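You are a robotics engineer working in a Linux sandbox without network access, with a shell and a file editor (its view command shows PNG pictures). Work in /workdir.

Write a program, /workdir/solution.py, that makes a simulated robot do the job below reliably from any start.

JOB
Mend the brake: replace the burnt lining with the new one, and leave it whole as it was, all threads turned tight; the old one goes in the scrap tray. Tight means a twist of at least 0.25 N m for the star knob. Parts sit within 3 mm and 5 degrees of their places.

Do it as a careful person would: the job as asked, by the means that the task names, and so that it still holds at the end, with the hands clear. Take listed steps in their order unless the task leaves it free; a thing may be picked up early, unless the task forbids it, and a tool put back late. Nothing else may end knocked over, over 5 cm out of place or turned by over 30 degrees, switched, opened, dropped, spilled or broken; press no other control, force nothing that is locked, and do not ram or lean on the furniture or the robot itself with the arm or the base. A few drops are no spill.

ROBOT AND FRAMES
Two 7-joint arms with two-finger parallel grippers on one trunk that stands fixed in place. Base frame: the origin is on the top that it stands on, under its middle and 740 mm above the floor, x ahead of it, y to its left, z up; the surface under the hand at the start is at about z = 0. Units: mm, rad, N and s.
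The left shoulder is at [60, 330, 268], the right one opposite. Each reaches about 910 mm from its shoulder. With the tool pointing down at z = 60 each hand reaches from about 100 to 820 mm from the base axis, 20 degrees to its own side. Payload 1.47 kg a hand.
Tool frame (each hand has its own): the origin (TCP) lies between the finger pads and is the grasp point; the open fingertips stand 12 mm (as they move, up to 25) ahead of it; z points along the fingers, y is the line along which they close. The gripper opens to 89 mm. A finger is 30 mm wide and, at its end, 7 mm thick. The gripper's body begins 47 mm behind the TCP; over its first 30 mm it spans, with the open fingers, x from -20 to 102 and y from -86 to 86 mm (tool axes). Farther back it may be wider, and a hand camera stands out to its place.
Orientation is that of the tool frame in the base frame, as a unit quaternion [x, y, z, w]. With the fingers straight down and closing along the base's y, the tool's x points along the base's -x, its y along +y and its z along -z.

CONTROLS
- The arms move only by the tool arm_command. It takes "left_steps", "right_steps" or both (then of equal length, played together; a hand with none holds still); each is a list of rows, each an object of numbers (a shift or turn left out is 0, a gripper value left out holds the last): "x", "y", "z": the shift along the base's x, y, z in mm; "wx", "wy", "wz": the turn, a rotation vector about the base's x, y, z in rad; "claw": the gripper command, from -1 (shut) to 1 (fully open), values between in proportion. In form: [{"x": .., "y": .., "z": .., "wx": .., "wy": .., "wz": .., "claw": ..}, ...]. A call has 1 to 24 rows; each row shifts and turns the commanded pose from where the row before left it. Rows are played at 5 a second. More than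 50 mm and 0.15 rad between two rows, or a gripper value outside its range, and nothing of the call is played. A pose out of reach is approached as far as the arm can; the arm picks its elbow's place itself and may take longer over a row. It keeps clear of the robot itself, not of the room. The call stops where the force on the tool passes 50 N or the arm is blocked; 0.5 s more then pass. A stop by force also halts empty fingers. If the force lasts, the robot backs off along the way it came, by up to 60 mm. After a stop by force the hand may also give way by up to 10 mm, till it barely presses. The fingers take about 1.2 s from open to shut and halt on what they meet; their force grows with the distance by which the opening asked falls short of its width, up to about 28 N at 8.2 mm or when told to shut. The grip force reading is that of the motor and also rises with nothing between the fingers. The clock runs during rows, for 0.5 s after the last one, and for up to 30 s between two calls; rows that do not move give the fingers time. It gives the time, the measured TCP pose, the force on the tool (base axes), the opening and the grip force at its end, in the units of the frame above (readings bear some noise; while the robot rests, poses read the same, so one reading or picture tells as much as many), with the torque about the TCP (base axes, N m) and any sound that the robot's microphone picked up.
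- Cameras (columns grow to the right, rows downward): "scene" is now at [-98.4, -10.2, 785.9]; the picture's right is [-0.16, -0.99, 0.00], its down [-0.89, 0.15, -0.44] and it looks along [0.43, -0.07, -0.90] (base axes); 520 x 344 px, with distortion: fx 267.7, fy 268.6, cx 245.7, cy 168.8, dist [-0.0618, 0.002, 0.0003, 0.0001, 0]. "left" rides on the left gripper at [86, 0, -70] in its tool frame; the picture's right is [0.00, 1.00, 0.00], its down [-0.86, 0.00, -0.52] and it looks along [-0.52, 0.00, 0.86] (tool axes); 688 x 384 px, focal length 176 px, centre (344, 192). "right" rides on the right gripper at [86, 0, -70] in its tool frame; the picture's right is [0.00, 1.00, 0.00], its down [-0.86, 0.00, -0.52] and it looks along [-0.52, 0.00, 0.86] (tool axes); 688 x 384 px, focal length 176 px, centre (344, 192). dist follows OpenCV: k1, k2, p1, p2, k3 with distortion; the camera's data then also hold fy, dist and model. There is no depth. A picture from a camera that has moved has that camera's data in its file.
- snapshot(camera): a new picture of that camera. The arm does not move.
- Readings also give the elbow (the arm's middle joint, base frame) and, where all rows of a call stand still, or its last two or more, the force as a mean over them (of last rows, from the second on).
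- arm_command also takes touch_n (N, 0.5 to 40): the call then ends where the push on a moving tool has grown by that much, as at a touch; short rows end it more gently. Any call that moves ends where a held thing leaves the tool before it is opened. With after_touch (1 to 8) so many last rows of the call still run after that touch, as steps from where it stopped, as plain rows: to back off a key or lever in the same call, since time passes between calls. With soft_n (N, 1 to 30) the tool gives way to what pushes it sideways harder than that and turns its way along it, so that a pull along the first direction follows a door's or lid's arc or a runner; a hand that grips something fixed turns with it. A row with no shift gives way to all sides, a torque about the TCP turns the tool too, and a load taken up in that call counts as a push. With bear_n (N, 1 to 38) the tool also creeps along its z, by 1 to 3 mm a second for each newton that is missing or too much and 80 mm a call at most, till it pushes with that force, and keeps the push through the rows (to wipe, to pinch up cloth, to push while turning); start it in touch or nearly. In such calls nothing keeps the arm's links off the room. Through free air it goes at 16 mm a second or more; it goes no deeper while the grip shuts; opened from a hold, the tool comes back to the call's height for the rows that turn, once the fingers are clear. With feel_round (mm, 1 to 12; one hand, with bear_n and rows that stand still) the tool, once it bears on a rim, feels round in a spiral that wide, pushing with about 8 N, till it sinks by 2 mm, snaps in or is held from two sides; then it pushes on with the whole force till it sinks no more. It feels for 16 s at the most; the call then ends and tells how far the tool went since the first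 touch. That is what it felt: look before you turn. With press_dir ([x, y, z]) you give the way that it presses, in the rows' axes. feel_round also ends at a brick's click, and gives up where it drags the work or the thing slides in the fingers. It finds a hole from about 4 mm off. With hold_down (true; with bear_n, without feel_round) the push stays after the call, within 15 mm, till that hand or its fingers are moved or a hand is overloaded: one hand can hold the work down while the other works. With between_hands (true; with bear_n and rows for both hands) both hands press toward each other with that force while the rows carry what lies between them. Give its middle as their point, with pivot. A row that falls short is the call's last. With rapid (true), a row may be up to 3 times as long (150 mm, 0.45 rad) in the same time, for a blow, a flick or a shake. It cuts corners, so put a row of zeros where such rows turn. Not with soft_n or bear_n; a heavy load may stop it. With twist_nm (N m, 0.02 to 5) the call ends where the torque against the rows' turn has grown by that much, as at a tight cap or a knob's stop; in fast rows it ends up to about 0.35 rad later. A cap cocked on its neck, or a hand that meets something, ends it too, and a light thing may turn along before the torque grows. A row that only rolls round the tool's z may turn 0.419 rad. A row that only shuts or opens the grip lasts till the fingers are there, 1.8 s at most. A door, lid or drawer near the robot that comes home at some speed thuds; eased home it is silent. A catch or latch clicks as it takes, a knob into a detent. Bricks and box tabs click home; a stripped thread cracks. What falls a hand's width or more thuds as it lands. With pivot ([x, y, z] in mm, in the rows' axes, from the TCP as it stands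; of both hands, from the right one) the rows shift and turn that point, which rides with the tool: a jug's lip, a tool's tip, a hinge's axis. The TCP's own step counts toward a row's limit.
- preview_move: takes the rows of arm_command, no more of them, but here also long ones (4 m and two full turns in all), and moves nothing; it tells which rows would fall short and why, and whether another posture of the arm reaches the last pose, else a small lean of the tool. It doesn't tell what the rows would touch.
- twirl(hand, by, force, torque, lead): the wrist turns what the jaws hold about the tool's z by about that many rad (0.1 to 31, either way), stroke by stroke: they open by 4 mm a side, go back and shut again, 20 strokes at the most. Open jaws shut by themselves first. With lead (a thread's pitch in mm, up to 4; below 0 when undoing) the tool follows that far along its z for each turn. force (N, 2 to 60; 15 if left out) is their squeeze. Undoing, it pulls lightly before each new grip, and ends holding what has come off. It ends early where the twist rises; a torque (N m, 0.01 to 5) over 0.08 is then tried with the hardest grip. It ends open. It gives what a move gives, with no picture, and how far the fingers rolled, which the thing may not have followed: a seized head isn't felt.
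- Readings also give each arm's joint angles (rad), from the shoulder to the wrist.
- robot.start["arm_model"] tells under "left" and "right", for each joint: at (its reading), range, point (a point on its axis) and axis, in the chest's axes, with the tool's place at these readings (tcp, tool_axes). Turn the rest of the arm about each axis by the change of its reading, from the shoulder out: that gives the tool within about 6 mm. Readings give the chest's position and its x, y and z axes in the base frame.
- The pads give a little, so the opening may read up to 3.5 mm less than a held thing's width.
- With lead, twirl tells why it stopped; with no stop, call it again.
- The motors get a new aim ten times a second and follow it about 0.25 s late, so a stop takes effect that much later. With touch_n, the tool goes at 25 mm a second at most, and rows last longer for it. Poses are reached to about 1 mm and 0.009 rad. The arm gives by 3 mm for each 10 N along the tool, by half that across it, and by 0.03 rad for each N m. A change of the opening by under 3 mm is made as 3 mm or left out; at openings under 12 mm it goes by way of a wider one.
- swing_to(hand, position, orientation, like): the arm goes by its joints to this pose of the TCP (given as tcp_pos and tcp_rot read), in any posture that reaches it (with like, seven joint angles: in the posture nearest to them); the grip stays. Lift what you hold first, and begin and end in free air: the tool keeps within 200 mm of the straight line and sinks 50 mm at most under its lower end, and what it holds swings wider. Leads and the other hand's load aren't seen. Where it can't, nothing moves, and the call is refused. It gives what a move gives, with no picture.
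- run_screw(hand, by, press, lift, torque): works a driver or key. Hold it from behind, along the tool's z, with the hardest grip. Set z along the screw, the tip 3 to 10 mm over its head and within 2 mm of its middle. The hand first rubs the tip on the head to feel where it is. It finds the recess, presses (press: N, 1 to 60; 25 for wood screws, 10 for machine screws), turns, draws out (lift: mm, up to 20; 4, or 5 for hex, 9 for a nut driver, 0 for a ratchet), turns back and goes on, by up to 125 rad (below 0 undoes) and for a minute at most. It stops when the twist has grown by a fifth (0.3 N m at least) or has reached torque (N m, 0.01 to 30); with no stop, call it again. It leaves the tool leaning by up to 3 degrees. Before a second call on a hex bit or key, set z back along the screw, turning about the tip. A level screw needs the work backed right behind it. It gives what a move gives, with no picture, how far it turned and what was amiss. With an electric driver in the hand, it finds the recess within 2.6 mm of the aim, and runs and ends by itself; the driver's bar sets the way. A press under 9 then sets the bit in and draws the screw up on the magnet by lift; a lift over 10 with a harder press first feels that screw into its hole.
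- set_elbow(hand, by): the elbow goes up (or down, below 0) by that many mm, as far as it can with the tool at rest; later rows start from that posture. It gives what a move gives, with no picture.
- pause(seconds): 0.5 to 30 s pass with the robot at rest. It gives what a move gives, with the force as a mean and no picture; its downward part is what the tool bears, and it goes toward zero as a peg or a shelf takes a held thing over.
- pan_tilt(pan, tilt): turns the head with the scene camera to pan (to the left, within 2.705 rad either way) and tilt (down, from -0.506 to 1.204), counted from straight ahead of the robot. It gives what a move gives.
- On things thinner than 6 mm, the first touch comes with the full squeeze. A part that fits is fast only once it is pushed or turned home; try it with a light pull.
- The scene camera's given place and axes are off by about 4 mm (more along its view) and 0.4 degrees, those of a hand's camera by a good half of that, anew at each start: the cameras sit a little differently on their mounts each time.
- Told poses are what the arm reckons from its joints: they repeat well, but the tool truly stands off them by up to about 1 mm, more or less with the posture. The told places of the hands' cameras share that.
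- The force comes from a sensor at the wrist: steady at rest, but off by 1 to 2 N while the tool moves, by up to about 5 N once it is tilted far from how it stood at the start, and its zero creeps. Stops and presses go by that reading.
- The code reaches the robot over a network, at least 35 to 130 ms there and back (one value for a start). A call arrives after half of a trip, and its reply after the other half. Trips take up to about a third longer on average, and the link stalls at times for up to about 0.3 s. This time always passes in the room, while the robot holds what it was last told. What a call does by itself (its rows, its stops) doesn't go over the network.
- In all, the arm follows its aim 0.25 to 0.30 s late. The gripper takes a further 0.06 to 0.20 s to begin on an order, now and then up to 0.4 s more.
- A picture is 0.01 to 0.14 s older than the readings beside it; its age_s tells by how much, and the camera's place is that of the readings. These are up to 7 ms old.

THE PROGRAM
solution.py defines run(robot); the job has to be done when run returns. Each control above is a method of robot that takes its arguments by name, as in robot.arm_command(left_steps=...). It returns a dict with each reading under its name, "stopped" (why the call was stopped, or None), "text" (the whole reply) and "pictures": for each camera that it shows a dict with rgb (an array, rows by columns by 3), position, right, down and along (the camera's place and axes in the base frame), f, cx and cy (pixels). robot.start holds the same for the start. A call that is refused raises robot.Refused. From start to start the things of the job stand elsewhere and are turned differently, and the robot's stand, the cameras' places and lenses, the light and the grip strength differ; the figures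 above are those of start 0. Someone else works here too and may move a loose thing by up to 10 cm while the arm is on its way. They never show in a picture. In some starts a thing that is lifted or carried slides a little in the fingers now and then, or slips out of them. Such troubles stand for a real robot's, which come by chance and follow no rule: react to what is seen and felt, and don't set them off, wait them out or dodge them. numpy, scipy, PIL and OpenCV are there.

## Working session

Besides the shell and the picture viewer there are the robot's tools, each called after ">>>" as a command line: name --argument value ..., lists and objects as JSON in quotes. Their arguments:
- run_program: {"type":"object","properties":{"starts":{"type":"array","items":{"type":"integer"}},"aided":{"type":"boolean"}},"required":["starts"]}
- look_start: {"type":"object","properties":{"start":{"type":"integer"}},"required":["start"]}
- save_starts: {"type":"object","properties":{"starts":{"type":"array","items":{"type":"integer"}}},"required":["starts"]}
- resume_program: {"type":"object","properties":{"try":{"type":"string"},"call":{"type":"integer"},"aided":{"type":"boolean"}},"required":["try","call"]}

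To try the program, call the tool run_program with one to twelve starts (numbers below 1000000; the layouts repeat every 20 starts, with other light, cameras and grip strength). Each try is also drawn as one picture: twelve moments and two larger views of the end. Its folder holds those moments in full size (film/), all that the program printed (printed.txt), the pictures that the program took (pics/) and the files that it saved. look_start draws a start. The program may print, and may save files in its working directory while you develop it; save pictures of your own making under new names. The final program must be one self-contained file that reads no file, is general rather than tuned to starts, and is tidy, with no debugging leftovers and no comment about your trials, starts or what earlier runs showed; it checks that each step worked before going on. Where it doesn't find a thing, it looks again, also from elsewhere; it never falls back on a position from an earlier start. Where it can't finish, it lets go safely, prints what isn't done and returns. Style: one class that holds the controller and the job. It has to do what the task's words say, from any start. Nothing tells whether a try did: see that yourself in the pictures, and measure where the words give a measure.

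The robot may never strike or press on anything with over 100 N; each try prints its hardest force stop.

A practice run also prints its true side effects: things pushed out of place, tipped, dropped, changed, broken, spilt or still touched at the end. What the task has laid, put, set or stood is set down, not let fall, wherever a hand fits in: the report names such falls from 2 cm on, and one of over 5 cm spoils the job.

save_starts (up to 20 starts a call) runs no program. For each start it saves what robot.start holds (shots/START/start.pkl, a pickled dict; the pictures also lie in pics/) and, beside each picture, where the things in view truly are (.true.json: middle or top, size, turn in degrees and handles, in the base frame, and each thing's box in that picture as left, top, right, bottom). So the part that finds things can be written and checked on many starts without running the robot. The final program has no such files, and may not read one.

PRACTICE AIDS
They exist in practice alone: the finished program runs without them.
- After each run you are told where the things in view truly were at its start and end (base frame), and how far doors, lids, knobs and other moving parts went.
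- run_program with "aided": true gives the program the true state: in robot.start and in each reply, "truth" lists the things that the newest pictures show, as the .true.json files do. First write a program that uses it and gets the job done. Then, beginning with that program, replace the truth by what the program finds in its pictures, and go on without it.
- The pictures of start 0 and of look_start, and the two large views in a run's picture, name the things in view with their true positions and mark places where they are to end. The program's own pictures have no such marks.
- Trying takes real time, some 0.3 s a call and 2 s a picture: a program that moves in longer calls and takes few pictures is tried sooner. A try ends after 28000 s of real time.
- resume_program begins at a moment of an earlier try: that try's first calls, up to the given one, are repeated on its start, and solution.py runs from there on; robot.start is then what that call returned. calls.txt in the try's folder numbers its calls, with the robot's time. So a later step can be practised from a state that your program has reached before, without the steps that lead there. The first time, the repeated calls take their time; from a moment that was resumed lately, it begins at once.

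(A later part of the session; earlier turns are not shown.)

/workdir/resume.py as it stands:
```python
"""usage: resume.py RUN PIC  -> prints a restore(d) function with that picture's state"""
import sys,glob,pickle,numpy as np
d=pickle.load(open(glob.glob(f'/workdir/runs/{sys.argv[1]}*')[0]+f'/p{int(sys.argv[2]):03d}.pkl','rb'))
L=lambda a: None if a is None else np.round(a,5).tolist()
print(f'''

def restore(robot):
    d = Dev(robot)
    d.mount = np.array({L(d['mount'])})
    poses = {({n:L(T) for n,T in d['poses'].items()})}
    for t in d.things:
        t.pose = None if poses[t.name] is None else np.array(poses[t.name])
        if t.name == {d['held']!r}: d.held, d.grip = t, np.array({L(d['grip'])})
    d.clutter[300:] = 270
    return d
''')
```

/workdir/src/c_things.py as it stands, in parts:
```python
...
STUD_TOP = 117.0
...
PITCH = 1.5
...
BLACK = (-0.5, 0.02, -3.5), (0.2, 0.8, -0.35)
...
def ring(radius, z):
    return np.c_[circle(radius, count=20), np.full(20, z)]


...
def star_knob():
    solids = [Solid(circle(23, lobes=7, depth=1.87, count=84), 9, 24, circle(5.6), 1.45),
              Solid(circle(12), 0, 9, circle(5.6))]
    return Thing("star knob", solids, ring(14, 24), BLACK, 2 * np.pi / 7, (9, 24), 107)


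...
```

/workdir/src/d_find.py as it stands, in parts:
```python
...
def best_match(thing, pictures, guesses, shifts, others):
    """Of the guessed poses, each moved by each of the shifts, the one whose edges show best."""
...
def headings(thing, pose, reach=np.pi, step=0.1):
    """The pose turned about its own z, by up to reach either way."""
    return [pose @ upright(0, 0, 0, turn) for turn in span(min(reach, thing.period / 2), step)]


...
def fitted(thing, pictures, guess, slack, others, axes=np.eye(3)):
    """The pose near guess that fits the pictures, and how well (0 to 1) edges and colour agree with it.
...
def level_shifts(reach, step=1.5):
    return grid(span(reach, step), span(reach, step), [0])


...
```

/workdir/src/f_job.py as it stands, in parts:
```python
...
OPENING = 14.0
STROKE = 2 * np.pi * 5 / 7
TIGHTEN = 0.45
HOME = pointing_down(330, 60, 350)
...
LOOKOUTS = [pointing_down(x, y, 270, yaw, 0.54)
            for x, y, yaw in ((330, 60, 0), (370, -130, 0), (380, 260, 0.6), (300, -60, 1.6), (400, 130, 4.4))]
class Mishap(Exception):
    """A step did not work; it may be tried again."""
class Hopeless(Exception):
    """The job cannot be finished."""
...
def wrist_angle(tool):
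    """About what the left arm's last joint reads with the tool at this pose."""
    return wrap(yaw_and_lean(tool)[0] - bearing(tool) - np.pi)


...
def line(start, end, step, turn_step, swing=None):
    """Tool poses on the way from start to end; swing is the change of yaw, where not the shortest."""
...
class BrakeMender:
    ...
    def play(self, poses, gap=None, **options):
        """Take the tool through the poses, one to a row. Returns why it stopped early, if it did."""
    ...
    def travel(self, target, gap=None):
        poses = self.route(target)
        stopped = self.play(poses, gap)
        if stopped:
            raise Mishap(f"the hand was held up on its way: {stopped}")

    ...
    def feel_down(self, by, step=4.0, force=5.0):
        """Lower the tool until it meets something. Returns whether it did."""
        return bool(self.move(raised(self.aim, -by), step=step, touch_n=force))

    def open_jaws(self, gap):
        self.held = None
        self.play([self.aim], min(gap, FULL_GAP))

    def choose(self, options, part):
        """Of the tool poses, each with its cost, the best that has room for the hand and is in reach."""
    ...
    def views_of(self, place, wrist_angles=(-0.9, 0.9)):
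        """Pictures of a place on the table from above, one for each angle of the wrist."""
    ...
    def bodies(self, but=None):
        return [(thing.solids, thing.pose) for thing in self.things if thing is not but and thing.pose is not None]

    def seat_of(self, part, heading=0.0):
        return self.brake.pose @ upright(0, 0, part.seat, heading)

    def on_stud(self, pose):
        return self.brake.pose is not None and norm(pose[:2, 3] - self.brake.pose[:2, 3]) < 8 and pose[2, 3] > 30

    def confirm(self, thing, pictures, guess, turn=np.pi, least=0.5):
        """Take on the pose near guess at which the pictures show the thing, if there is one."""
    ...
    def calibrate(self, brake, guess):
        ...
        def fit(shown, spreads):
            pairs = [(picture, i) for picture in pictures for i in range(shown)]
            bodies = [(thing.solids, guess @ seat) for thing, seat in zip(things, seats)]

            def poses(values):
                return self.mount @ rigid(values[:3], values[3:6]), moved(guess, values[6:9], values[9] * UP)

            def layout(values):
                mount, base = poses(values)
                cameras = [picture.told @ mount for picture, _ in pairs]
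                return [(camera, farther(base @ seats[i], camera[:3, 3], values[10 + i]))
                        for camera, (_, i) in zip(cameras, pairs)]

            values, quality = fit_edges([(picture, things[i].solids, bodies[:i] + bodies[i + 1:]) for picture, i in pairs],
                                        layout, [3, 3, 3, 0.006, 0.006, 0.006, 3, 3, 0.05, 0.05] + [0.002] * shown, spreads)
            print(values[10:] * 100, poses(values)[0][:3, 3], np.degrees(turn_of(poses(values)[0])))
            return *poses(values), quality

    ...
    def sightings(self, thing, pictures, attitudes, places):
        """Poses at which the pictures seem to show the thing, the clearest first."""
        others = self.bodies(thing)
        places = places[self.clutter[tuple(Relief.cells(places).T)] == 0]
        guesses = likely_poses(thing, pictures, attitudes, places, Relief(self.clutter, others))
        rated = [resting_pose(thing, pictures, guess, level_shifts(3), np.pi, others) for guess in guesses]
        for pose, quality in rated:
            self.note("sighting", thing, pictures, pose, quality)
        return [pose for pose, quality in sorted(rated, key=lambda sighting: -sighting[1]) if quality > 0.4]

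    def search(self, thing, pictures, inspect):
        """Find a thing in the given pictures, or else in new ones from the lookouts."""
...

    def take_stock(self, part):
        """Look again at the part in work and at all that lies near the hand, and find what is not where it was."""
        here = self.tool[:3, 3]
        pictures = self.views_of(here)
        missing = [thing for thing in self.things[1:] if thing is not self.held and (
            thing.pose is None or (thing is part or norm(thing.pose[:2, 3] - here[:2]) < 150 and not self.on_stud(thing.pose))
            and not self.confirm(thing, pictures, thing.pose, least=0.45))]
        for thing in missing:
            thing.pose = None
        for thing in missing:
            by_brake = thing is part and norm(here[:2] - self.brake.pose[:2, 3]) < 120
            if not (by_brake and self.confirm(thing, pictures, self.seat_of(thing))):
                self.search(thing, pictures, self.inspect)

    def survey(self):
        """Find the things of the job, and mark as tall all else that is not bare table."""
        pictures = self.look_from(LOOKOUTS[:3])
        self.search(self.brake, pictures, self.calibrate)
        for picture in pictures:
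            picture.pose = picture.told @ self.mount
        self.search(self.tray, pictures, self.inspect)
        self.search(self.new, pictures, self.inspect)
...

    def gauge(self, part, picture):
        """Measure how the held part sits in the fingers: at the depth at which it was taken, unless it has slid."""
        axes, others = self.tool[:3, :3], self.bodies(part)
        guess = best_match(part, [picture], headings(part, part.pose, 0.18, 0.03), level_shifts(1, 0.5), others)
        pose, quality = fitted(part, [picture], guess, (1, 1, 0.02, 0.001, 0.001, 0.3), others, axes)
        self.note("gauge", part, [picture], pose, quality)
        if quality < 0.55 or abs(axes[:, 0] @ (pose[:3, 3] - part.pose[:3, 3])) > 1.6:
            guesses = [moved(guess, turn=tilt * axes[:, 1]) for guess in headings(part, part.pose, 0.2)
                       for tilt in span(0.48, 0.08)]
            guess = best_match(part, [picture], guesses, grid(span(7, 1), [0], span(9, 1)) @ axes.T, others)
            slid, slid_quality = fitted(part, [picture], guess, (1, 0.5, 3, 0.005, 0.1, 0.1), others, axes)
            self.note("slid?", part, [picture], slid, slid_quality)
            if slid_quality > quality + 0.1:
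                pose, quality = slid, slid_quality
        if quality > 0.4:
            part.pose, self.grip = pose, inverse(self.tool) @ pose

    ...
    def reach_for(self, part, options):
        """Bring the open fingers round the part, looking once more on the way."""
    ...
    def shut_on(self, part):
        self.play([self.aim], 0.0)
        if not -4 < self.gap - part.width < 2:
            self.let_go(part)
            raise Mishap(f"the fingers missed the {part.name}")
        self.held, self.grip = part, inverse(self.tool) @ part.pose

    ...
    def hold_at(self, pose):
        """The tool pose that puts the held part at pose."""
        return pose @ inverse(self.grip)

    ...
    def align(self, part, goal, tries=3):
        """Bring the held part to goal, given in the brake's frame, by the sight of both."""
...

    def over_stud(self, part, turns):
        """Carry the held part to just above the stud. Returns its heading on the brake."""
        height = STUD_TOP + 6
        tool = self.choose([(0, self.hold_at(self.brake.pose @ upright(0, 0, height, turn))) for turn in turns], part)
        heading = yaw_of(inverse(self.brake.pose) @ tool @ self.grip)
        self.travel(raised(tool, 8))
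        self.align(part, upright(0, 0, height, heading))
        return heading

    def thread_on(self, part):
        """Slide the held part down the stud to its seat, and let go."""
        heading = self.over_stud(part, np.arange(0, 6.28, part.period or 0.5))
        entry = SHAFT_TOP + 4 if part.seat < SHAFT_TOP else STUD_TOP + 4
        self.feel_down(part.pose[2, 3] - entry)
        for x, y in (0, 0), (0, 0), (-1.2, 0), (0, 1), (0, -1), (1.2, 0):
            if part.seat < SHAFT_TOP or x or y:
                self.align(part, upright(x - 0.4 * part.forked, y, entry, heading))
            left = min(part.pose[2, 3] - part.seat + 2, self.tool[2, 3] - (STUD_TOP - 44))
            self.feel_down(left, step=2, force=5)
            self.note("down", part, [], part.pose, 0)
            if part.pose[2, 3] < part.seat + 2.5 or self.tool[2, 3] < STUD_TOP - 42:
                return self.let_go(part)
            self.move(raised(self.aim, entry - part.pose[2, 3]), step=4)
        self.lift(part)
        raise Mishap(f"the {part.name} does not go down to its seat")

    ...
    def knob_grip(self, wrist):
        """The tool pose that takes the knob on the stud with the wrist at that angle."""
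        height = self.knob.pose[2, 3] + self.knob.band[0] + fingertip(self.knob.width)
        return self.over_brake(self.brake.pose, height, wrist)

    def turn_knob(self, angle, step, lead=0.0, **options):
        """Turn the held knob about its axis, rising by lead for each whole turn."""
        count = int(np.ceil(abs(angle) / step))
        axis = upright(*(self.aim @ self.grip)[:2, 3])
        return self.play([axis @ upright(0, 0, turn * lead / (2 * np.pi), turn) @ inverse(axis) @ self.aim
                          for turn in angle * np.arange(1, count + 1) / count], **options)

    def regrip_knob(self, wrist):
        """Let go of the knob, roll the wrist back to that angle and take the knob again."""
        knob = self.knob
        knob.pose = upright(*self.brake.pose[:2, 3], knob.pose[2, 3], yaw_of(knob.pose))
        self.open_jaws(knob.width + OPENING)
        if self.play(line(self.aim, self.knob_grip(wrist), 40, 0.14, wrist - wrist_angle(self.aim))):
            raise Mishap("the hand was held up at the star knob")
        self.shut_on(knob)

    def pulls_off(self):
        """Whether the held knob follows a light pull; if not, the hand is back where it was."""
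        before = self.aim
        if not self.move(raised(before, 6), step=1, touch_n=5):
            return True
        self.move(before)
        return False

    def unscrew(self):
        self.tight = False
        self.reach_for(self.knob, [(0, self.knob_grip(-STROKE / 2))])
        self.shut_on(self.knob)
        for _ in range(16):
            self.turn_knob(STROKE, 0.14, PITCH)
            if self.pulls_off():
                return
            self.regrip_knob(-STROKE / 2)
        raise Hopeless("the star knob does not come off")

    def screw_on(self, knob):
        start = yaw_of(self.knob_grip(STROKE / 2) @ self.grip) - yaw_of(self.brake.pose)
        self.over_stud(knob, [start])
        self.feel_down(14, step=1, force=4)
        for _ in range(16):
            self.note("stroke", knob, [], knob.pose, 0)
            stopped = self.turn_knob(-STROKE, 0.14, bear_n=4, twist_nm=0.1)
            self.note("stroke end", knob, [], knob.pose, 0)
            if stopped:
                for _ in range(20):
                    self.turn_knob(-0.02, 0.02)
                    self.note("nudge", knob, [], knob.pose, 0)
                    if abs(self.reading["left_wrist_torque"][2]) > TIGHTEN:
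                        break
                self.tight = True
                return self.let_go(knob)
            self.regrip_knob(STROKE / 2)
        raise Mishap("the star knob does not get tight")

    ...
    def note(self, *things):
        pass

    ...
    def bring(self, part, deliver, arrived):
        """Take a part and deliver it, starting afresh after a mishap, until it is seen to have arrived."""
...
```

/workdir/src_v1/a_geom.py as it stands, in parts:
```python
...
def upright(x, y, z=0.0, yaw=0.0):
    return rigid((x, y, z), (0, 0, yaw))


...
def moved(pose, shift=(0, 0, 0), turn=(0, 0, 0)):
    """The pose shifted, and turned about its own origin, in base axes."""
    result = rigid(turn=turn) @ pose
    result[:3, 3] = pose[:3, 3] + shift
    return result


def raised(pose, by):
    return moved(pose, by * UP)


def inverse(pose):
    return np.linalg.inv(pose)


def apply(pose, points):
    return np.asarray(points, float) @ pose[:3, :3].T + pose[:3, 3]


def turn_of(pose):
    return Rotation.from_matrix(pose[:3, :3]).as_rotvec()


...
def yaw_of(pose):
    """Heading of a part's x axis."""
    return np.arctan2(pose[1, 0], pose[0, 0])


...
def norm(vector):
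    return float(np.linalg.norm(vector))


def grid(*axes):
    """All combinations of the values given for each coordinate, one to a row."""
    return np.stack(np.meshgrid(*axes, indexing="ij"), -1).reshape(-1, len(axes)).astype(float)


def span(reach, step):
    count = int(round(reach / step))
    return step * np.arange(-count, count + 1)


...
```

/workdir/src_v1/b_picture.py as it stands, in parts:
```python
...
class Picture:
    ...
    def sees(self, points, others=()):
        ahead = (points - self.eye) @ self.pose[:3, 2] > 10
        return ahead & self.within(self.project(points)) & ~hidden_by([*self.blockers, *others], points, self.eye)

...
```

```bash
cd /workdir; cat > ed.py <<'E'
class Ed:
    def __init__(s,f): s.f=f; s.s=open(f).read()
    def rep(s,a,b,n=1):
        assert a in s.s, a
        s.s=s.s.replace(a,b) if n==0 else s.s.replace(a,b,n); return s
    def fn(s,name,new,indent='    '):
        import re
        m=re.search(r'^(%s@\w+\n)?%sdef %s\(' % (indent,indent,name), s.s, re.M); assert m,name
        body=s.s.index('def '+name,m.start())
        e=re.search(r'\n\n+(?=%s(def |@|# -----)|\S)' % indent, s.s[body:])
        end=body+e.start() if e else len(s.s.rstrip('\n'))
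        s.s=s.s[:m.start()]+new.strip('\n')+s.s[end:]; return s
    def save(s): open(s.f,'w').write(s.s)
E
python3 - <<'E'
from ed import Ed
e=Ed('src/c_things.py')
e.rep("BLUE =","GLOSSY_BLACK = (-0.5, 0.08, -3.5), (0.08, 0.8, 0.5)\nBLUE =").rep("ring(14, 24), BLACK","ring(14, 24), GLOSSY_BLACK").save()
e=Ed('src/f_job.py')
e.fn('gauge','''
    def gauge(self, part, picture):
        """Measure how the held part sits in the fingers: at the depth at which it was taken, unless it has slid."""
        axes, others = self.tool[:3, :3], self.bodies(part)
        guess = best_match(part, [picture], headings(part, part.pose, 0.18, 0.03), level_shifts(1, 0.5), others)
        pose, quality = fitted(part, [picture], guess, (1, 1, 0.02, 0.001, 0.001, 0.3), others, axes)
        self.note("gauge", part, [picture], pose, quality)
        guesses = [moved(guess, turn=tilt * axes[:, 1]) for guess in headings(part, guess, 0.1) for tilt in span(0.48, 0.08)]
        guess = best_match(part, [picture], guesses, grid(span(7, 1), [0], span(9, 1)) @ axes.T, others)
        slid, slid_quality = fitted(part, [picture], guess, (1, 0.5, 3, 0.005, 0.1, 0.1), others, axes)
        if slid_quality > quality + 0.1:
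            self.note("SLID", part, [picture], slid, slid_quality)
            pose, quality = slid, slid_quality
        if quality > 0.4:
            part.pose, self.grip = pose, inverse(self.tool) @ pose
''')
e.fn('over_stud','''
    def over_stud(self, part, turns):
        """Carry the held part to just above the stud, turned so that the hand has room down at the seat.

        Returns the part's heading on the brake.
        """
        tools = [self.hold_at(self.seat_of(part, turn)) for turn in turns]
        tool = self.choose([(0, raised(tool, max(0, STUD_TOP - 40 - tool[2, 3]))) for tool in tools], part)
        goal = upright(0, 0, STUD_TOP + 6, yaw_of(inverse(self.brake.pose) @ tool @ self.grip))
        self.travel(self.hold_at(raised(self.brake.pose @ goal, 8)))
        self.align(part, goal)
        return yaw_of(goal)
''')
e.fn('take_stock','''
    def take_stock(self, part):
        """Look again at the part in work and at all that lies near the hand, and find what is not where it was."""
        here = self.tool[:3, 3]
        pictures = self.views_of(here)

        def gone(thing):
            if thing is not part and (self.on_stud(thing.pose) or norm(thing.pose[:2, 3] - here[:2]) > 150):
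                return False
            face = apply(thing.pose, thing.face)
            clear = [picture for picture in pictures if thing is part or picture.sees(face, self.bodies(thing)).mean() > 0.8]
            return bool(clear) and not self.confirm(thing, clear, thing.pose, least=0.45)

        missing = [thing for thing in self.things[1:] if thing is not self.held and (thing.pose is None or gone(thing))]
        for thing in missing:
            thing.pose = None
        for thing in missing:
            by_brake = thing is part and norm(here[:2] - self.brake.pose[:2, 3]) < 120
            if not (by_brake and self.confirm(thing, pictures, self.seat_of(thing))):
                self.search(thing, pictures, self.inspect)
''')
e.rep("if quality > 0.4]","if quality > 0.42]")
e.rep("self.feel_down(left, step=2, force=5)","self.feel_down(left, step=2, force=6)")
e.fn('regrip_knob','''
    def regrip_knob(self, wrist, height):
        """Let go of the knob, now at that height, roll the wrist back to that angle and take the knob again."""
        knob = self.knob
        knob.pose = upright(*self.brake.pose[:2, 3], np.clip(height, knob.seat, STUD_TOP), yaw_of(knob.pose))
        self.open_jaws(knob.width + OPENING)
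        if self.play(line(self.aim, self.knob_grip(wrist), 40, 0.38, wrist - wrist_angle(self.aim))):
            raise Mishap("the hand was held up at the star knob")
        self.shut_on(knob)
''')
e.fn('unscrew','''
    def unscrew(self):
        self.tight = False
        self.reach_for(self.knob, [(0, self.knob_grip(-STROKE / 2))])
        self.shut_on(self.knob)
        for height in self.knob.pose[2, 3] + RISE * np.arange(1, 15):
            self.turn_knob(STROKE, 0.38, PITCH)
            if self.pulls_off():
                return
            self.regrip_knob(-STROKE / 2, height)
        raise Hopeless("the star knob does not come off")
''')
e.rep('''        for _ in range(16):
            self.note("stroke", knob''','''        for height in STUD_TOP - 1 - RISE * np.arange(1, 15):
            self.note("stroke", knob''').rep("self.regrip_knob(STROKE / 2)","self.regrip_knob(STROKE / 2, height)")
e.rep("self.turn_knob(-STROKE, 0.14, bear_n=4","self.turn_knob(-STROKE, 0.19, bear_n=4")
e.rep("TIGHTEN = ","RISE = PITCH * STROKE / (2 * np.pi)\nTIGHTEN = ")
e.rep('''            print(values[10:] * 100, poses(values)[0][:3, 3], np.degrees(turn_of(poses(values)[0])))\n''','')
e.save()
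E
python3 resume.py 017 33 > tmp/st.py
cat > tmp/x1.py <<'E'
def run(robot):
    d = restore(robot)
    for part in d.disc, d.upper, d.spring:
        d.bring(part, d.thread_on, d.is_seated)
    d.bring(d.knob, d.screw_on, d.is_tight)
    d.travel(LOOKOUTS[0])
E
./build.sh dev.py tmp/st.py tmp/x1.py; grep " 417\.\| 413\." runs/017_start4/calls.txt
```

```text
1343 solution.py
213 413.7 s arm_command
214 413.8 s snapshot
216 417.7 s arm_command
217 417.7 s snapshot
```

```bash
cd /workdir && ls && cat build.sh show.sh && wc -l src/*.py && cat src/f_job.py
```

```text
G.json
Ga.json
Gb.json
Gc.json
Gd.json
ba0.py
build.sh
dev.py
ed.py
geo1.py
geo2.py
geo3.py
lib_explore.py
mont.py
pics
resume.py
runs
shots
show.sh
solution.py
src
src_v1
start0
tmp
v.npy
va.npy
vb.npy
vc.npy
vd.npy
vislib.py
#!/bin/bash
cd /workdir; cat src/[a-z]_*.py > solution.py
for f in "$@"; do cat $f >> solution.py; done
python3 -c "import ast;ast.parse(open('solution.py').read())" && wc -l solution.py
#!/bin/bash
grep -v "choose\|stop: row" runs/$1*/printed.txt | sed 's/ *\] q=0.00 s=[-0-9.]*//; s/  */ /g; s/ tilt 0$//; s/ yaw//; s/ tilt 0.0//' | cut -c1-150
  219 src/a_geom.py
  157 src/b_picture.py
  120 src/c_things.py
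  133 src/d_find.py
  628 src/f_job.py
 1257 total


# ---------------------------------------------------------------- the controller and the job

SHOULDER = np.array([60.0, 330.0])
TRAVEL_HEIGHT = 178.0
OPENING = 14.0
STROKE = 2 * np.pi * 5 / 7
RISE = PITCH * STROKE / (2 * np.pi)
TIGHTEN = 0.45
HOME = pointing_down(330, 60, 350)
PLAIN_POSTURE = [0.8, -0.1, 0.0, 1.9, 0.0, 1.5, -2.35]
TABLE = grid(np.arange(20, 640, 3.0), np.arange(-480, 600, 3.0), [0])
LOOKOUTS = [pointing_down(x, y, 270, yaw, 0.54)
            for x, y, yaw in ((330, 60, 0), (370, -130, 0), (380, 260, 0.6), (300, -60, 1.6), (400, 130, 4.4))]


class Mishap(Exception):
    """A step did not work; it may be tried again."""


class Hopeless(Exception):
    """The job cannot be finished."""


def bearing(tool):
    return np.arctan2(tool[1, 3] - SHOULDER[1], tool[0, 3] - SHOULDER[0])


def wrist_angle(tool):
    """About what the left arm's last joint reads with the tool at this pose."""
    return wrap(yaw_and_lean(tool)[0] - bearing(tool) - np.pi)


def strain(tool):
    """How awkward a pose is for the left arm: the wrist near its stop, or the arm folded up tight."""
    twist, radius = abs(wrist_angle(tool)), norm(tool[:2, 3] - 250 * tool[:2, 2] - SHOULDER)
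    return 0.05 * twist ** 2 + 15 * max(0, twist - 2.55) + max(0, 240 - radius) / 20


def line(start, end, step, turn_step, swing=None):
    """Tool poses on the way from start to end; swing is the change of yaw, where not the shortest."""
    (yaw, lean), (end_yaw, end_lean) = yaw_and_lean(start), yaw_and_lean(end)
    swing = wrap(end_yaw - yaw) if swing is None else swing
    shift = end[:3, 3] - start[:3, 3]
    count = int(np.ceil(max(norm(shift) / step, (abs(swing) + norm(end_lean - lean)) / turn_step, 1e-6)))
    return [moved(pointing_down(*start[:3, 3], yaw + share * swing), share * shift, lean + share * (end_lean - lean))
            for share in np.arange(1, count + 1) / count]


def rows_for(start, poses):
    steps = [np.concatenate(difference(pose, before)) for before, pose in zip([start, *poses], poses)]
    return [dict(zip(("x", "y", "z", "wx", "wy", "wz"), step.tolist())) for step in steps]


class BrakeMender:
    """Takes the brake apart with the left hand, swaps the burnt lining and builds it up again."""

    def __init__(self, robot):
        self.robot, self.reading = robot, robot.start
        self.aim = self.tool
        self.mount = np.eye(4)
        self.clutter = np.zeros(Relief.SHAPE, np.float32)
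        self.held = self.grip = None
        self.tight = False
        self.brake, self.tray = brake_base(), scrap_tray()
        self.knob, self.spring, self.disc = star_knob(), spring_plate(), brake_disc()
        self.upper, self.burnt = lining("upper lining", ORANGE, 64), lining("burnt lining", BLACK, 40)
        self.new = lining("new lining", ORANGE, 40)
        self.stack = [self.burnt, self.disc, self.upper, self.spring, self.knob]
        self.things = [self.brake, self.tray, self.new, *self.stack]

    # ------------------------------------------------------------ moving

    def pose_of(self, hand):
        return rigid(self.reading[hand + "_tcp_pos"], Rotation.from_quat(self.reading[hand + "_tcp_rot"]).as_rotvec())

    @property
    def tool(self):
        return self.pose_of("left")

    @property
    def gap(self):
        return self.reading["left_finger_gap"]

    def play(self, poses, gap=None, **options):
        """Take the tool through the poses, one to a row. Returns why it stopped early, if it did."""
        for first in range(0, len(poses), 24):
            part = poses[first:first + 24]
            rows = rows_for(self.aim, part)
            if gap is not None:
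                rows[0]["claw"] = float(2 * gap / FULL_GAP - 1)
            self.reading = self.robot.arm_command(left_steps=rows, **options)
            stopped, before = self.reading["stopped"], self.aim
            shift, turn = difference(self.tool, part[-1])
            if stopped and "row's line" in stopped:
                way = unit(part[-1][:3, 3] - before[:3, 3])
                self.aim = moved(part[-1], way * (way @ shift), turn)
            elif stopped or "bear_n" in options:
                self.aim = self.tool
            elif norm(shift) > 4 or norm(turn) > 0.06:
                self.aim, stopped = self.tool, "the arm fell short"
            else:
                self.aim = moved(part[-1], 0.2 * shift, 0.2 * turn)
            self.watch_grip(stopped)
            if stopped:
                return stopped
        return None

    def watch_grip(self, stopped):
        part = self.held
        if part:
            part.pose = self.tool @ self.grip
            if self.gap < part.width - 7 or "left the tool" in (stopped or ""):
                self.held = part.pose = None
                raise Mishap(f"the {part.name} slipped out of the fingers")

    def move(self, target, gap=None, step=40.0, **options):
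        return self.play(line(self.aim, target, step, 0.14), gap, **options)

    def route(self, target, step=40.0, turn_step=0.14):
        """Up to where the hand clears all things, across, and down to target, within the wrist's range."""
        up, over = (raised(pose, max(0, TRAVEL_HEIGHT - pose[2, 3])) for pose in (self.aim, target))
        swing = wrist_angle(over) - self.reading["left_joint angles"][6] + bearing(over) - bearing(up)
        swing += wrap(yaw_and_lean(over)[0] - yaw_and_lean(up)[0] - swing)
        return (line(self.aim, up, step, turn_step) + [up] + line(up, over, step, turn_step, swing)
                + [over] + line(over, target, step, turn_step))

    def travel(self, target, gap=None):
        poses = self.route(target)
        stopped = self.play(poses, gap)
        if stopped:
            raise Mishap(f"the hand was held up on its way: {stopped}")

    def reaches(self, target):
        reply = self.robot.preview_move(left_steps=rows_for(self.aim, self.route(target, 400, 1.0)))
        return "fall short" not in reply["text"]

    def unwind(self):
        """High over the table, swing the arm into its plain posture."""
        self.move(raised(self.aim, max(0, HOME[2, 3] - self.aim[2, 3])))
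        try:
            self.reading = self.robot.swing_to(hand="left", position=HOME[:3, 3].tolist(), like=PLAIN_POSTURE,
                                               orientation=Rotation.from_matrix(HOME[:3, :3]).as_quat().tolist())
        except self.robot.Refused as refusal:
            print(f"The arm keeps its posture: {refusal}")
        self.aim = self.tool
        self.watch_grip(self.reading["stopped"])

    def feel_down(self, by, step=4.0, force=5.0):
        """Lower the tool until it meets something. Returns whether it did."""
        return bool(self.move(raised(self.aim, -by), step=step, touch_n=force))

    def open_jaws(self, gap):
        self.held = None
        self.play([self.aim], min(gap, FULL_GAP))

    def choose(self, options, part):
        """Of the tool poses, each with its cost, the best that has room for the hand and is in reach."""
        relief, points = Relief(self.clutter, self.bodies(part)), hand_points(part.width, part.width + OPENING)
        rooms = [relief.room(apply(tool, points)) for _, tool in options]
        rated = [(cost + strain(tool) + 4 / room, tool) for (cost, tool), room in zip(options, rooms) if room]
        for _, tool in sorted(rated, key=lambda option: option[0])[:80]:
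            if self.reaches(tool):
                return tool
        raise Mishap(f"there is no room for the hand at the {part.name}")

    # ------------------------------------------------------------ seeing

    def look(self):
        data = self.robot.snapshot(camera="left")["pictures"]["left"]
        return Picture(data, self.mount, [(hand_in_view(self.gap), self.tool)])

    def look_from(self, tools):
        pictures = []
        for tool in tools:
            if self.reaches(tool):
                self.travel(tool, None if self.held else FULL_GAP)
                pictures.append(self.look())
        return pictures

    def views_of(self, place, wrist_angles=(-0.9, 0.9)):
        """Pictures of a place on the table from above, one for each angle of the wrist."""
        relief, points = Relief(self.clutter, []), hand_points(FULL_GAP, FULL_GAP)
        for share in 0, 0.25, 0.5, 1:
            out = place[:2] + share * (LOOKOUTS[0][:2, 3] - place[:2]) - SHOULDER
            spot = SHOULDER + unit(out) * np.clip(norm(out), 270, 640)
            views = [pointing_down(*spot, TRAVEL_HEIGHT, np.arctan2(out[1], out[0]) + np.pi + angle)
                     for angle in wrist_angles]
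            if all(relief.room(apply(view, points)) for view in views):
                break
        return self.look_from(sorted(views, key=lambda view: abs(wrist_angle(view) - wrist_angle(self.aim))))

    def bodies(self, but=None):
        return [(thing.solids, thing.pose) for thing in self.things if thing is not but and thing.pose is not None]

    def seat_of(self, part, heading=0.0):
        return self.brake.pose @ upright(0, 0, part.seat, heading)

    def on_stud(self, pose):
        return self.brake.pose is not None and norm(pose[:2, 3] - self.brake.pose[:2, 3]) < 8 and pose[2, 3] > 30

    def confirm(self, thing, pictures, guess, turn=np.pi, least=0.5):
        """Take on the pose near guess at which the pictures show the thing, if there is one."""
        shifts, others = level_shifts(6), self.bodies(thing)
        if self.on_stud(guess):
            guess = self.seat_of(thing, yaw_of(inverse(self.brake.pose) @ guess))
            shifts = grid([0], [0], np.arange(0, STUD_TOP + 3 - thing.seat, 0.5))
        pose, quality = resting_pose(thing, pictures, guess, shifts, turn, others)
        self.note("confirm", thing, pictures, pose, quality)
        seen = quality > least and all(norm(pose[:3, 3] - other[:3, 3]) > 8 for solids, other in others
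                                       if solids is not self.tray.solids)
        if seen:
            thing.pose = pose
        return seen

    def still_there(self, thing):
        """Whether a new picture shows the thing where it was."""
        before = thing.pose
        return self.confirm(thing, [self.look()], before, 0.2, 0.38) and norm(thing.pose[:3, 3] - before[:3, 3]) < 4

    def calibrate(self, brake, guess):
        """Fit the brake's pose and the camera's seat on the hand to close views from all round."""
        pictures = self.look_from([self.over_brake(guess, 148, wrist) for wrist in (-2.4, -1.2, 0, 1.2, 2.4)])
        if len(pictures) < 3:
            return False
        guess = best_match(brake, pictures, headings(brake, guess, 0.15, 0.03), level_shifts(9), [])
        things, seats = [brake, *self.stack], [np.eye(4)] + [upright(0, 0, part.seat) for part in self.stack]

        def fit(shown, spreads):
            pairs = [(picture, i) for picture in pictures for i in range(shown)]
            bodies = [(thing.solids, guess @ seat) for thing, seat in zip(things, seats)]

            def poses(values):
                return self.mount @ rigid(values[:3], values[3:6]), moved(guess, values[6:9], values[9] * UP)

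            def layout(values):
                mount, base = poses(values)
                cameras = [picture.told @ mount for picture, _ in pairs]
                return [(camera, farther(base @ seats[i], camera[:3, 3], values[10 + i]))
                        for camera, (_, i) in zip(cameras, pairs)]

            values, quality = fit_edges([(picture, things[i].solids, bodies[:i] + bodies[i + 1:]) for picture, i in pairs],
                                        layout, [3, 3, 3, 0.006, 0.006, 0.006, 3, 3, 0.05, 0.05] + [0.002] * shown, spreads)
            return *poses(values), quality

        self.mount, guess, quality = fit(len(things) - 1, (5, 4, 3, 2, 1.5, 1))
        seats[-1] = inverse(guess) @ best_match(self.knob, pictures, headings(self.knob, guess @ seats[-1], step=0.03),
                                                grid([0], [0], span(3, 0.5)), [])
        mount, guess, quality = fit(len(things), (1.5, 1, 0.8, 0.8))
        self.note("calibrate", brake, pictures, guess, quality)
        self.mount = mount if quality > 0.5 else np.eye(4)
        if quality > 0.5:
            for thing, seat in zip(things, seats):
                thing.pose = guess @ seat
        return quality > 0.5

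    def inspect(self, thing, guess):
        return self.confirm(thing, self.views_of(guess[:3, 3]), guess)

    def sightings(self, thing, pictures, attitudes, places):
        """Poses at which the pictures seem to show the thing, the clearest first."""
        others = self.bodies(thing)
        places = places[self.clutter[tuple(Relief.cells(places).T)] == 0]
        guesses = likely_poses(thing, pictures, attitudes, places, Relief(self.clutter, others))
        rated = [resting_pose(thing, pictures, guess, level_shifts(3), np.pi, others) for guess in guesses]
        for pose, quality in rated:
            self.note("sighting", thing, pictures, pose, quality)
        return [pose for pose, quality in sorted(rated, key=lambda sighting: -sighting[1]) if quality > 0.42]

    def search(self, thing, pictures, inspect):
        """Find a thing in the given pictures, or else in new ones from the lookouts."""
        thing.pose = None
        near = self.tool[:3, 3] * [1, 1, 0] + level_shifts(120, 3)
        for lookouts in [], LOOKOUTS[:3], LOOKOUTS[3:]:
            pictures = self.look_from(lookouts) or pictures
            for attitudes, places in (thing.stances, TABLE), (thing.tumbles, near):
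                if any(inspect(thing, pose) for pose in self.sightings(thing, pictures, attitudes, places)):
                    return
        raise Hopeless(f"the {thing.name} is nowhere to be seen")

    def take_stock(self, part):
        """Look again at the part in work and at all that lies near the hand, and find what is not where it was."""
        here = self.tool[:3, 3]
        pictures = self.views_of(here)

        def gone(thing):
            if thing is not part and (self.on_stud(thing.pose) or norm(thing.pose[:2, 3] - here[:2]) > 150):
                return False
            face = apply(thing.pose, thing.face)
            clear = [picture for picture in pictures if thing is part or picture.sees(face, self.bodies(thing)).mean() > 0.8]
< truncated lines 335-364 >
... part.pose, 0.18, 0.03), level_shifts(1, 0.5), others)
        pose, quality = fitted(part, [picture], guess, (1, 1, 0.02, 0.001, 0.001, 0.3), others, axes)
        self.note("gauge", part, [picture], pose, quality)
        guesses = [moved(guess, turn=tilt * axes[:, 1]) for guess in headings(part, guess, 0.1) for tilt in span(0.48, 0.08)]
        guess = best_match(part, [picture], guesses, grid(span(7, 1), [0], span(9, 1)) @ axes.T, others)
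        slid, slid_quality = fitted(part, [picture], guess, (1, 0.5, 3, 0.005, 0.1, 0.1), others, axes)
        if slid_quality > quality + 0.1:
            self.note("SLID", part, [picture], slid, slid_quality)
            pose, quality = slid, slid_quality
        if quality > 0.4:
            part.pose, self.grip = pose, inverse(self.tool) @ pose

    # ------------------------------------------------------------ taking and setting down

    def grips(self, part, goal=None):
        """Tool poses that take the part across its rim, each with its cost."""
        options, low = [], part.band[0] + 1.8
        for pitch in (0, 0.35, -0.35, 0.52, -0.52, 0.65, 0.8):
            beyond = min(15 * np.cos(pitch), 3.3 / max(np.tan(abs(pitch)), 0.01))
            side = np.sign(pitch) or 1
            corner = rigid((15 * side, 0, -fingertip(part.width)))
            for twist in np.radians(np.arange(0, 360, 7.5)):
                if part.forked and abs(np.sin(twist)) > 0.52:
                    continue
                grip = upright(0, 0, 0, twist) @ pointing_down(beyond * side, 0, low, 0, pitch) @ corner
                cost = (pitch != 0) * (2 + 3 * abs(pitch))
                if part.period > 1:
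                    cost += 0.4 * abs(np.sin(2 * twist))
                if part.forked and goal is not None:
                    cost += 0.4 * (np.cos(twist) > 0) + (pitch == 0) * min(strain(goal @ grip), 2)
                options.append((cost, part.pose @ grip))
        return options

    def reach_for(self, part, options):
        """Bring the open fingers round the part, looking once more on the way."""
        expected, tool = part.pose, self.choose(options, part)
        self.travel(raised(tool, 50), part.width + OPENING)
        if not self.still_there(part):
            raise Mishap(f"the {part.name} is not where it was")
        shift, turn = difference(part.pose, expected)
        tool = moved(tool, shift * [1, 1, 0], turn * UP * (part.forked and not self.on_stud(expected)))
        self.move(raised(tool, 50))
        if self.feel_down(50) and self.tool[2, 3] > tool[2, 3] + 2:
            self.move(raised(tool, 50))
            raise Mishap(f"the fingers met something on the way to the {part.name}")

    def shut_on(self, part):
        self.play([self.aim], 0.0)
        if not -4 < self.gap - part.width < 2:
            self.let_go(part)
            raise Mishap(f"the fingers missed the {part.name}")
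        self.held, self.grip = part, inverse(self.tool) @ part.pose

    def let_go(self, part):
        self.open_jaws(part.width + OPENING)
        self.move(raised(self.aim, 50))

    def lift(self, part):
        """Draw the held part off the stud, or just off the table."""
        if self.move(raised(self.aim, (STUD_TOP + 8 - part.pose[2, 3]) if self.on_stud(part.pose) else 15), step=5, touch_n=15):
            self.let_go(part)
            raise Mishap(f"the {part.name} sticks")

    def take(self, part, goal=None):
        """Pick a part up; one that is to go to goal ends up held square."""
        if abs(self.reading["left_joint angles"][2]) > 1.3:
            self.unwind()
        if part is self.knob and self.on_stud(part.pose):
            self.unscrew()
        else:
            self.reach_for(part, self.grips(part, goal))
            self.shut_on(part)
        self.lift(part)

    def hold_at(self, pose):
        """The tool pose that puts the held part at pose."""
        return pose @ inverse(self.grip)

    def set_down(self, part, pose):
        """Lower the held part from just above until it stands at pose, and let go."""
        self.move(self.hold_at(raised(pose, 25)))
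        self.feel_down(20) or self.feel_down(12, step=1.5, force=3)
        self.note("down", part, [], part.pose, 0)
        if part.pose[2, 3] > pose[2, 3] + 7:
            raise Mishap(f"something lies where the {part.name} was to go")
        self.let_go(part)
        part.pose = upright(*part.pose[:2, 3], pose[2, 3], yaw_of(part.pose))

    def free_places(self, part):
        """Some free places on the table, each with a cost that is lowest near the brake and with room all round."""
        free = (Relief(self.clutter, self.bodies(part)).heights == 0).astype(np.uint8)
        places, room = Relief.places(), Relief.CELL * cv2.distanceTransform(free, cv2.DIST_L2, 5).ravel()
        reach = np.linalg.norm(places[:, :2] - SHOULDER, axis=1)
        cost = np.linalg.norm(places - self.brake.pose[:3, 3], axis=1) + 8 * np.maximum(0, 74 - room)
        cost += 8 * np.maximum(0, np.abs(reach - 410) - 140) + 4 * np.maximum(0, 200 - places[:, 0])
        for _ in range(5):
            place = places[cost.argmin()]
            yield cost.min() / 40, place
            cost[np.linalg.norm(places - place, axis=1) < 50] = np.inf

    def park(self, part):
        """Set the held part down on a free place."""
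        tool = self.choose([(cost + 0.2 * abs(turn), self.hold_at(upright(*place, yaw_of(part.pose) + turn)))
                            for cost, place in self.free_places(part) for turn in span(np.pi, np.pi / 8)], part)
        pose = tool @ self.grip
        self.travel(raised(tool, 45))
        self.gauge(part, self.look())
        self.set_down(part, pose)

    def scrap(self, part):
        """Set the held part down in the middle of the tray."""
        centred = upright(-11.5, 0, 4)
        for _ in range(3):
            tool = self.choose([(0, self.hold_at(self.tray.pose @ upright(0, 0, 0, turn) @ centred))
                                for turn in span(np.pi, np.pi / 8)], part)
            pose = tool @ self.grip
            self.travel(raised(tool, 65))
            if self.still_there(self.tray):
                self.gauge(part, self.look())
                return self.set_down(part, pose)
            self.search(self.tray, self.views_of(self.tray.pose[:3, 3]), self.inspect)
        raise Mishap("the scrap tray does not stay in one place")

    # ------------------------------------------------------------ building up

    def align(self, part, goal, tries=3):
        """Bring the held part to goal, given in the brake's frame, by the sight of both."""
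        picture = self.look()
        self.gauge(part, picture)
        base, quality = fitted(self.brake, [picture], self.brake.pose, (0.3, 0.3, 0.05, 1e-4, 1e-4, 0.001),
                               self.bodies(self.brake))
        self.note("base", self.brake, [picture], base, quality)
        target = base @ goal
        if part.period < 1:
            target = target @ upright(0, 0, 0, yaw_of(part.pose) - yaw_of(target))
        for _ in range(tries):
            shift, turn = difference(target, part.pose)
            if norm(shift[:2]) < 0.4 and abs(shift[2]) < 1.5 and norm(turn[:2]) < 0.015 and abs(turn[2]) < 0.01:
                break
            self.move(target @ inverse(part.pose) @ self.aim)
        self.note("aligned", part, [], part.pose, 0)

    def over_stud(self, part, turns):
        """Carry the held part to just above the stud, turned so that the hand has room down at the seat.

        Returns the part's heading on the brake.
        """
        tools = [self.hold_at(self.seat_of(part, turn)) for turn in turns]
        tool = self.choose([(0, raised(tool, max(0, STUD_TOP - 40 - tool[2, 3]))) for tool in tools], part)
        goal = upright(0, 0, STUD_TOP + 6, yaw_of(inverse(self.brake.pose) @ tool @ self.grip))
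        self.travel(self.hold_at(raised(self.brake.pose @ goal, 8)))
        self.align(part, goal)
        return yaw_of(goal)

    def thread_on(self, part):
        """Slide the held part down the stud to its seat, and let go."""
        heading = self.over_stud(part, np.arange(0, 6.28, part.period or 0.5))
        entry = SHAFT_TOP + 4 if part.seat < SHAFT_TOP else STUD_TOP + 4
        self.feel_down(part.pose[2, 3] - entry)
        for x, y in (0, 0), (0, 0), (-1.2, 0), (0, 1), (0, -1), (1.2, 0):
            if part.seat < SHAFT_TOP or x or y:
                self.align(part, upright(x - 0.4 * part.forked, y, entry, heading))
            left = min(part.pose[2, 3] - part.seat + 2, self.tool[2, 3] - (STUD_TOP - 44))
            self.feel_down(left, step=2, force=6)
            self.note("down", part, [], part.pose, 0)
            if part.pose[2, 3] < part.seat + 2.5 or self.tool[2, 3] < STUD_TOP - 42:
                return self.let_go(part)
            self.move(raised(self.aim, entry - part.pose[2, 3]), step=4)
        self.lift(part)
        raise Mishap(f"the {part.name} does not go down to its seat")

    # ------------------------------------------------------------ the knob

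    @staticmethod
    def over_brake(brake, height, wrist):
        """The tool pose in line with the stud of a brake at that pose, with the wrist at that angle."""
        return pointing_down(*brake[:2, 3], height, bearing(brake) + np.pi + wrist)

    def knob_grip(self, wrist):
        """The tool pose that takes the knob on the stud with the wrist at that angle."""
        height = self.knob.pose[2, 3] + self.knob.band[0] + fingertip(self.knob.width)
        return self.over_brake(self.brake.pose, height, wrist)

    def turn_knob(self, angle, step, lead=0.0, **options):
        """Turn the held knob about its axis, rising by lead for each whole turn."""
        count = int(np.ceil(abs(angle) / step))
        axis = upright(*(self.aim @ self.grip)[:2, 3])
        return self.play([axis @ upright(0, 0, turn * lead / (2 * np.pi), turn) @ inverse(axis) @ self.aim
                          for turn in angle * np.arange(1, count + 1) / count], **options)

    def regrip_knob(self, wrist, height):
        """Let go of the knob, now at that height, roll the wrist back to that angle and take the knob again."""
        knob = self.knob
        knob.pose = upright(*self.brake.pose[:2, 3], np.clip(height, knob.seat, STUD_TOP), yaw_of(knob.pose))
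        self.open_jaws(knob.width + OPENING)
        if self.play(line(self.aim, self.knob_grip(wrist), 40, 0.38, wrist - wrist_angle(self.aim))):
            raise Mishap("the hand was held up at the star knob")
        self.shut_on(knob)

    def pulls_off(self):
        """Whether the held knob follows a light pull; if not, the hand is back where it was."""
        before = self.aim
        if not self.move(raised(before, 6), step=1, touch_n=5):
            return True
        self.move(before)
        return False

    def unscrew(self):
        self.tight = False
        self.reach_for(self.knob, [(0, self.knob_grip(-STROKE / 2))])
        self.shut_on(self.knob)
        for height in self.knob.pose[2, 3] + RISE * np.arange(1, 15):
            self.turn_knob(STROKE, 0.38, PITCH)
            if self.pulls_off():
                return
            self.regrip_knob(-STROKE / 2, height)
        raise Hopeless("the star knob does not come off")

    def screw_on(self, knob):
        start = yaw_of(self.knob_grip(STROKE / 2) @ self.grip) - yaw_of(self.brake.pose)
        self.over_stud(knob, [start])
        self.feel_down(14, step=1, force=4)
        for height in STUD_TOP - 1 - RISE * np.arange(1, 15):
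            self.note("stroke", knob, [], knob.pose, 0)
            stopped = self.turn_knob(-STROKE, 0.19, bear_n=4, twist_nm=0.1)
            self.note("stroke end", knob, [], knob.pose, 0)
            if stopped:
                for _ in range(20):
                    self.turn_knob(-0.02, 0.02)
                    self.note("nudge", knob, [], knob.pose, 0)
                    if abs(self.reading["left_wrist_torque"][2]) > TIGHTEN:
                        break
                self.tight = True
                return self.let_go(knob)
            self.regrip_knob(STROKE / 2, height)
        raise Mishap("the star knob does not get tight")

    # ------------------------------------------------------------ the job

    def note(self, *things):
        pass

    def is_parked(self, part):
        return part.pose[2, 3] < 3 and tilt_of(part.pose) < 0.1

    def is_scrapped(self, part):
        points = apply(inverse(self.tray.pose) @ part.pose, [[0, 0, 0], [45, 0, 0]])
        return np.abs(points[:, :2]).max() < 62 and points[:, 2].max() < 8

    def is_seated(self, part):
        shift, turn = difference(part.pose, self.seat_of(part))
        return norm(shift) < 3 and (not part.forked or norm(turn) < 0.2)

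    def is_tight(self, part):
        return self.tight and self.is_seated(part)

    def recover(self, part):
        """After a mishap, free the hand and see where everything is."""
        for _ in range(4):
            try:
                self.take_stock(part)
                if not self.held:
                    return
                self.park(part)
            except Mishap as mishap:
                print(f"Trying again: {mishap}.")
                self.unwind()
        raise Hopeless(f"the {part.name} is out of hand")

    def bring(self, part, deliver, arrived):
        """Take a part and deliver it, starting afresh after a mishap, until it is seen to have arrived."""
        goal = self.seat_of(part) if deliver in (self.thread_on, self.screw_on) else None
        for _ in range(8):
            try:
                self.take(part, goal)
                if goal is not None and tilt_of(self.grip) < 2.9:
                    self.park(part)
                else:
                    deliver(part)
                if not self.confirm(part, [self.look()], part.pose, 0.2):
                    raise Mishap(f"the {part.name} is not where it was put")
            except Mishap as mishap:
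                print(f"Trying again: {mishap}.")
                self.recover(part)
            if arrived(part):
                return
        raise Hopeless(f"the {part.name} could not be put in its place")

    def clear_right_hand(self):
        start = self.pose_of("right")
        rows = rows_for(start, line(start, pointing_down(260, -540, 380), 40, 0.14))
        self.reading = self.robot.arm_command(right_steps=rows)

    def mend(self):
        self.clear_right_hand()
        self.unwind()
        self.survey()
        for part in self.knob, self.spring, self.upper, self.disc:
            self.bring(part, self.park, self.is_parked)
        self.bring(self.burnt, self.scrap, self.is_scrapped)
        for part in self.new, self.disc, self.upper, self.spring:
            self.bring(part, self.thread_on, self.is_seated)
        self.bring(self.knob, self.screw_on, self.is_tight)
        self.travel(LOOKOUTS[0])


def run(robot):
    BrakeMender(robot).mend()
```

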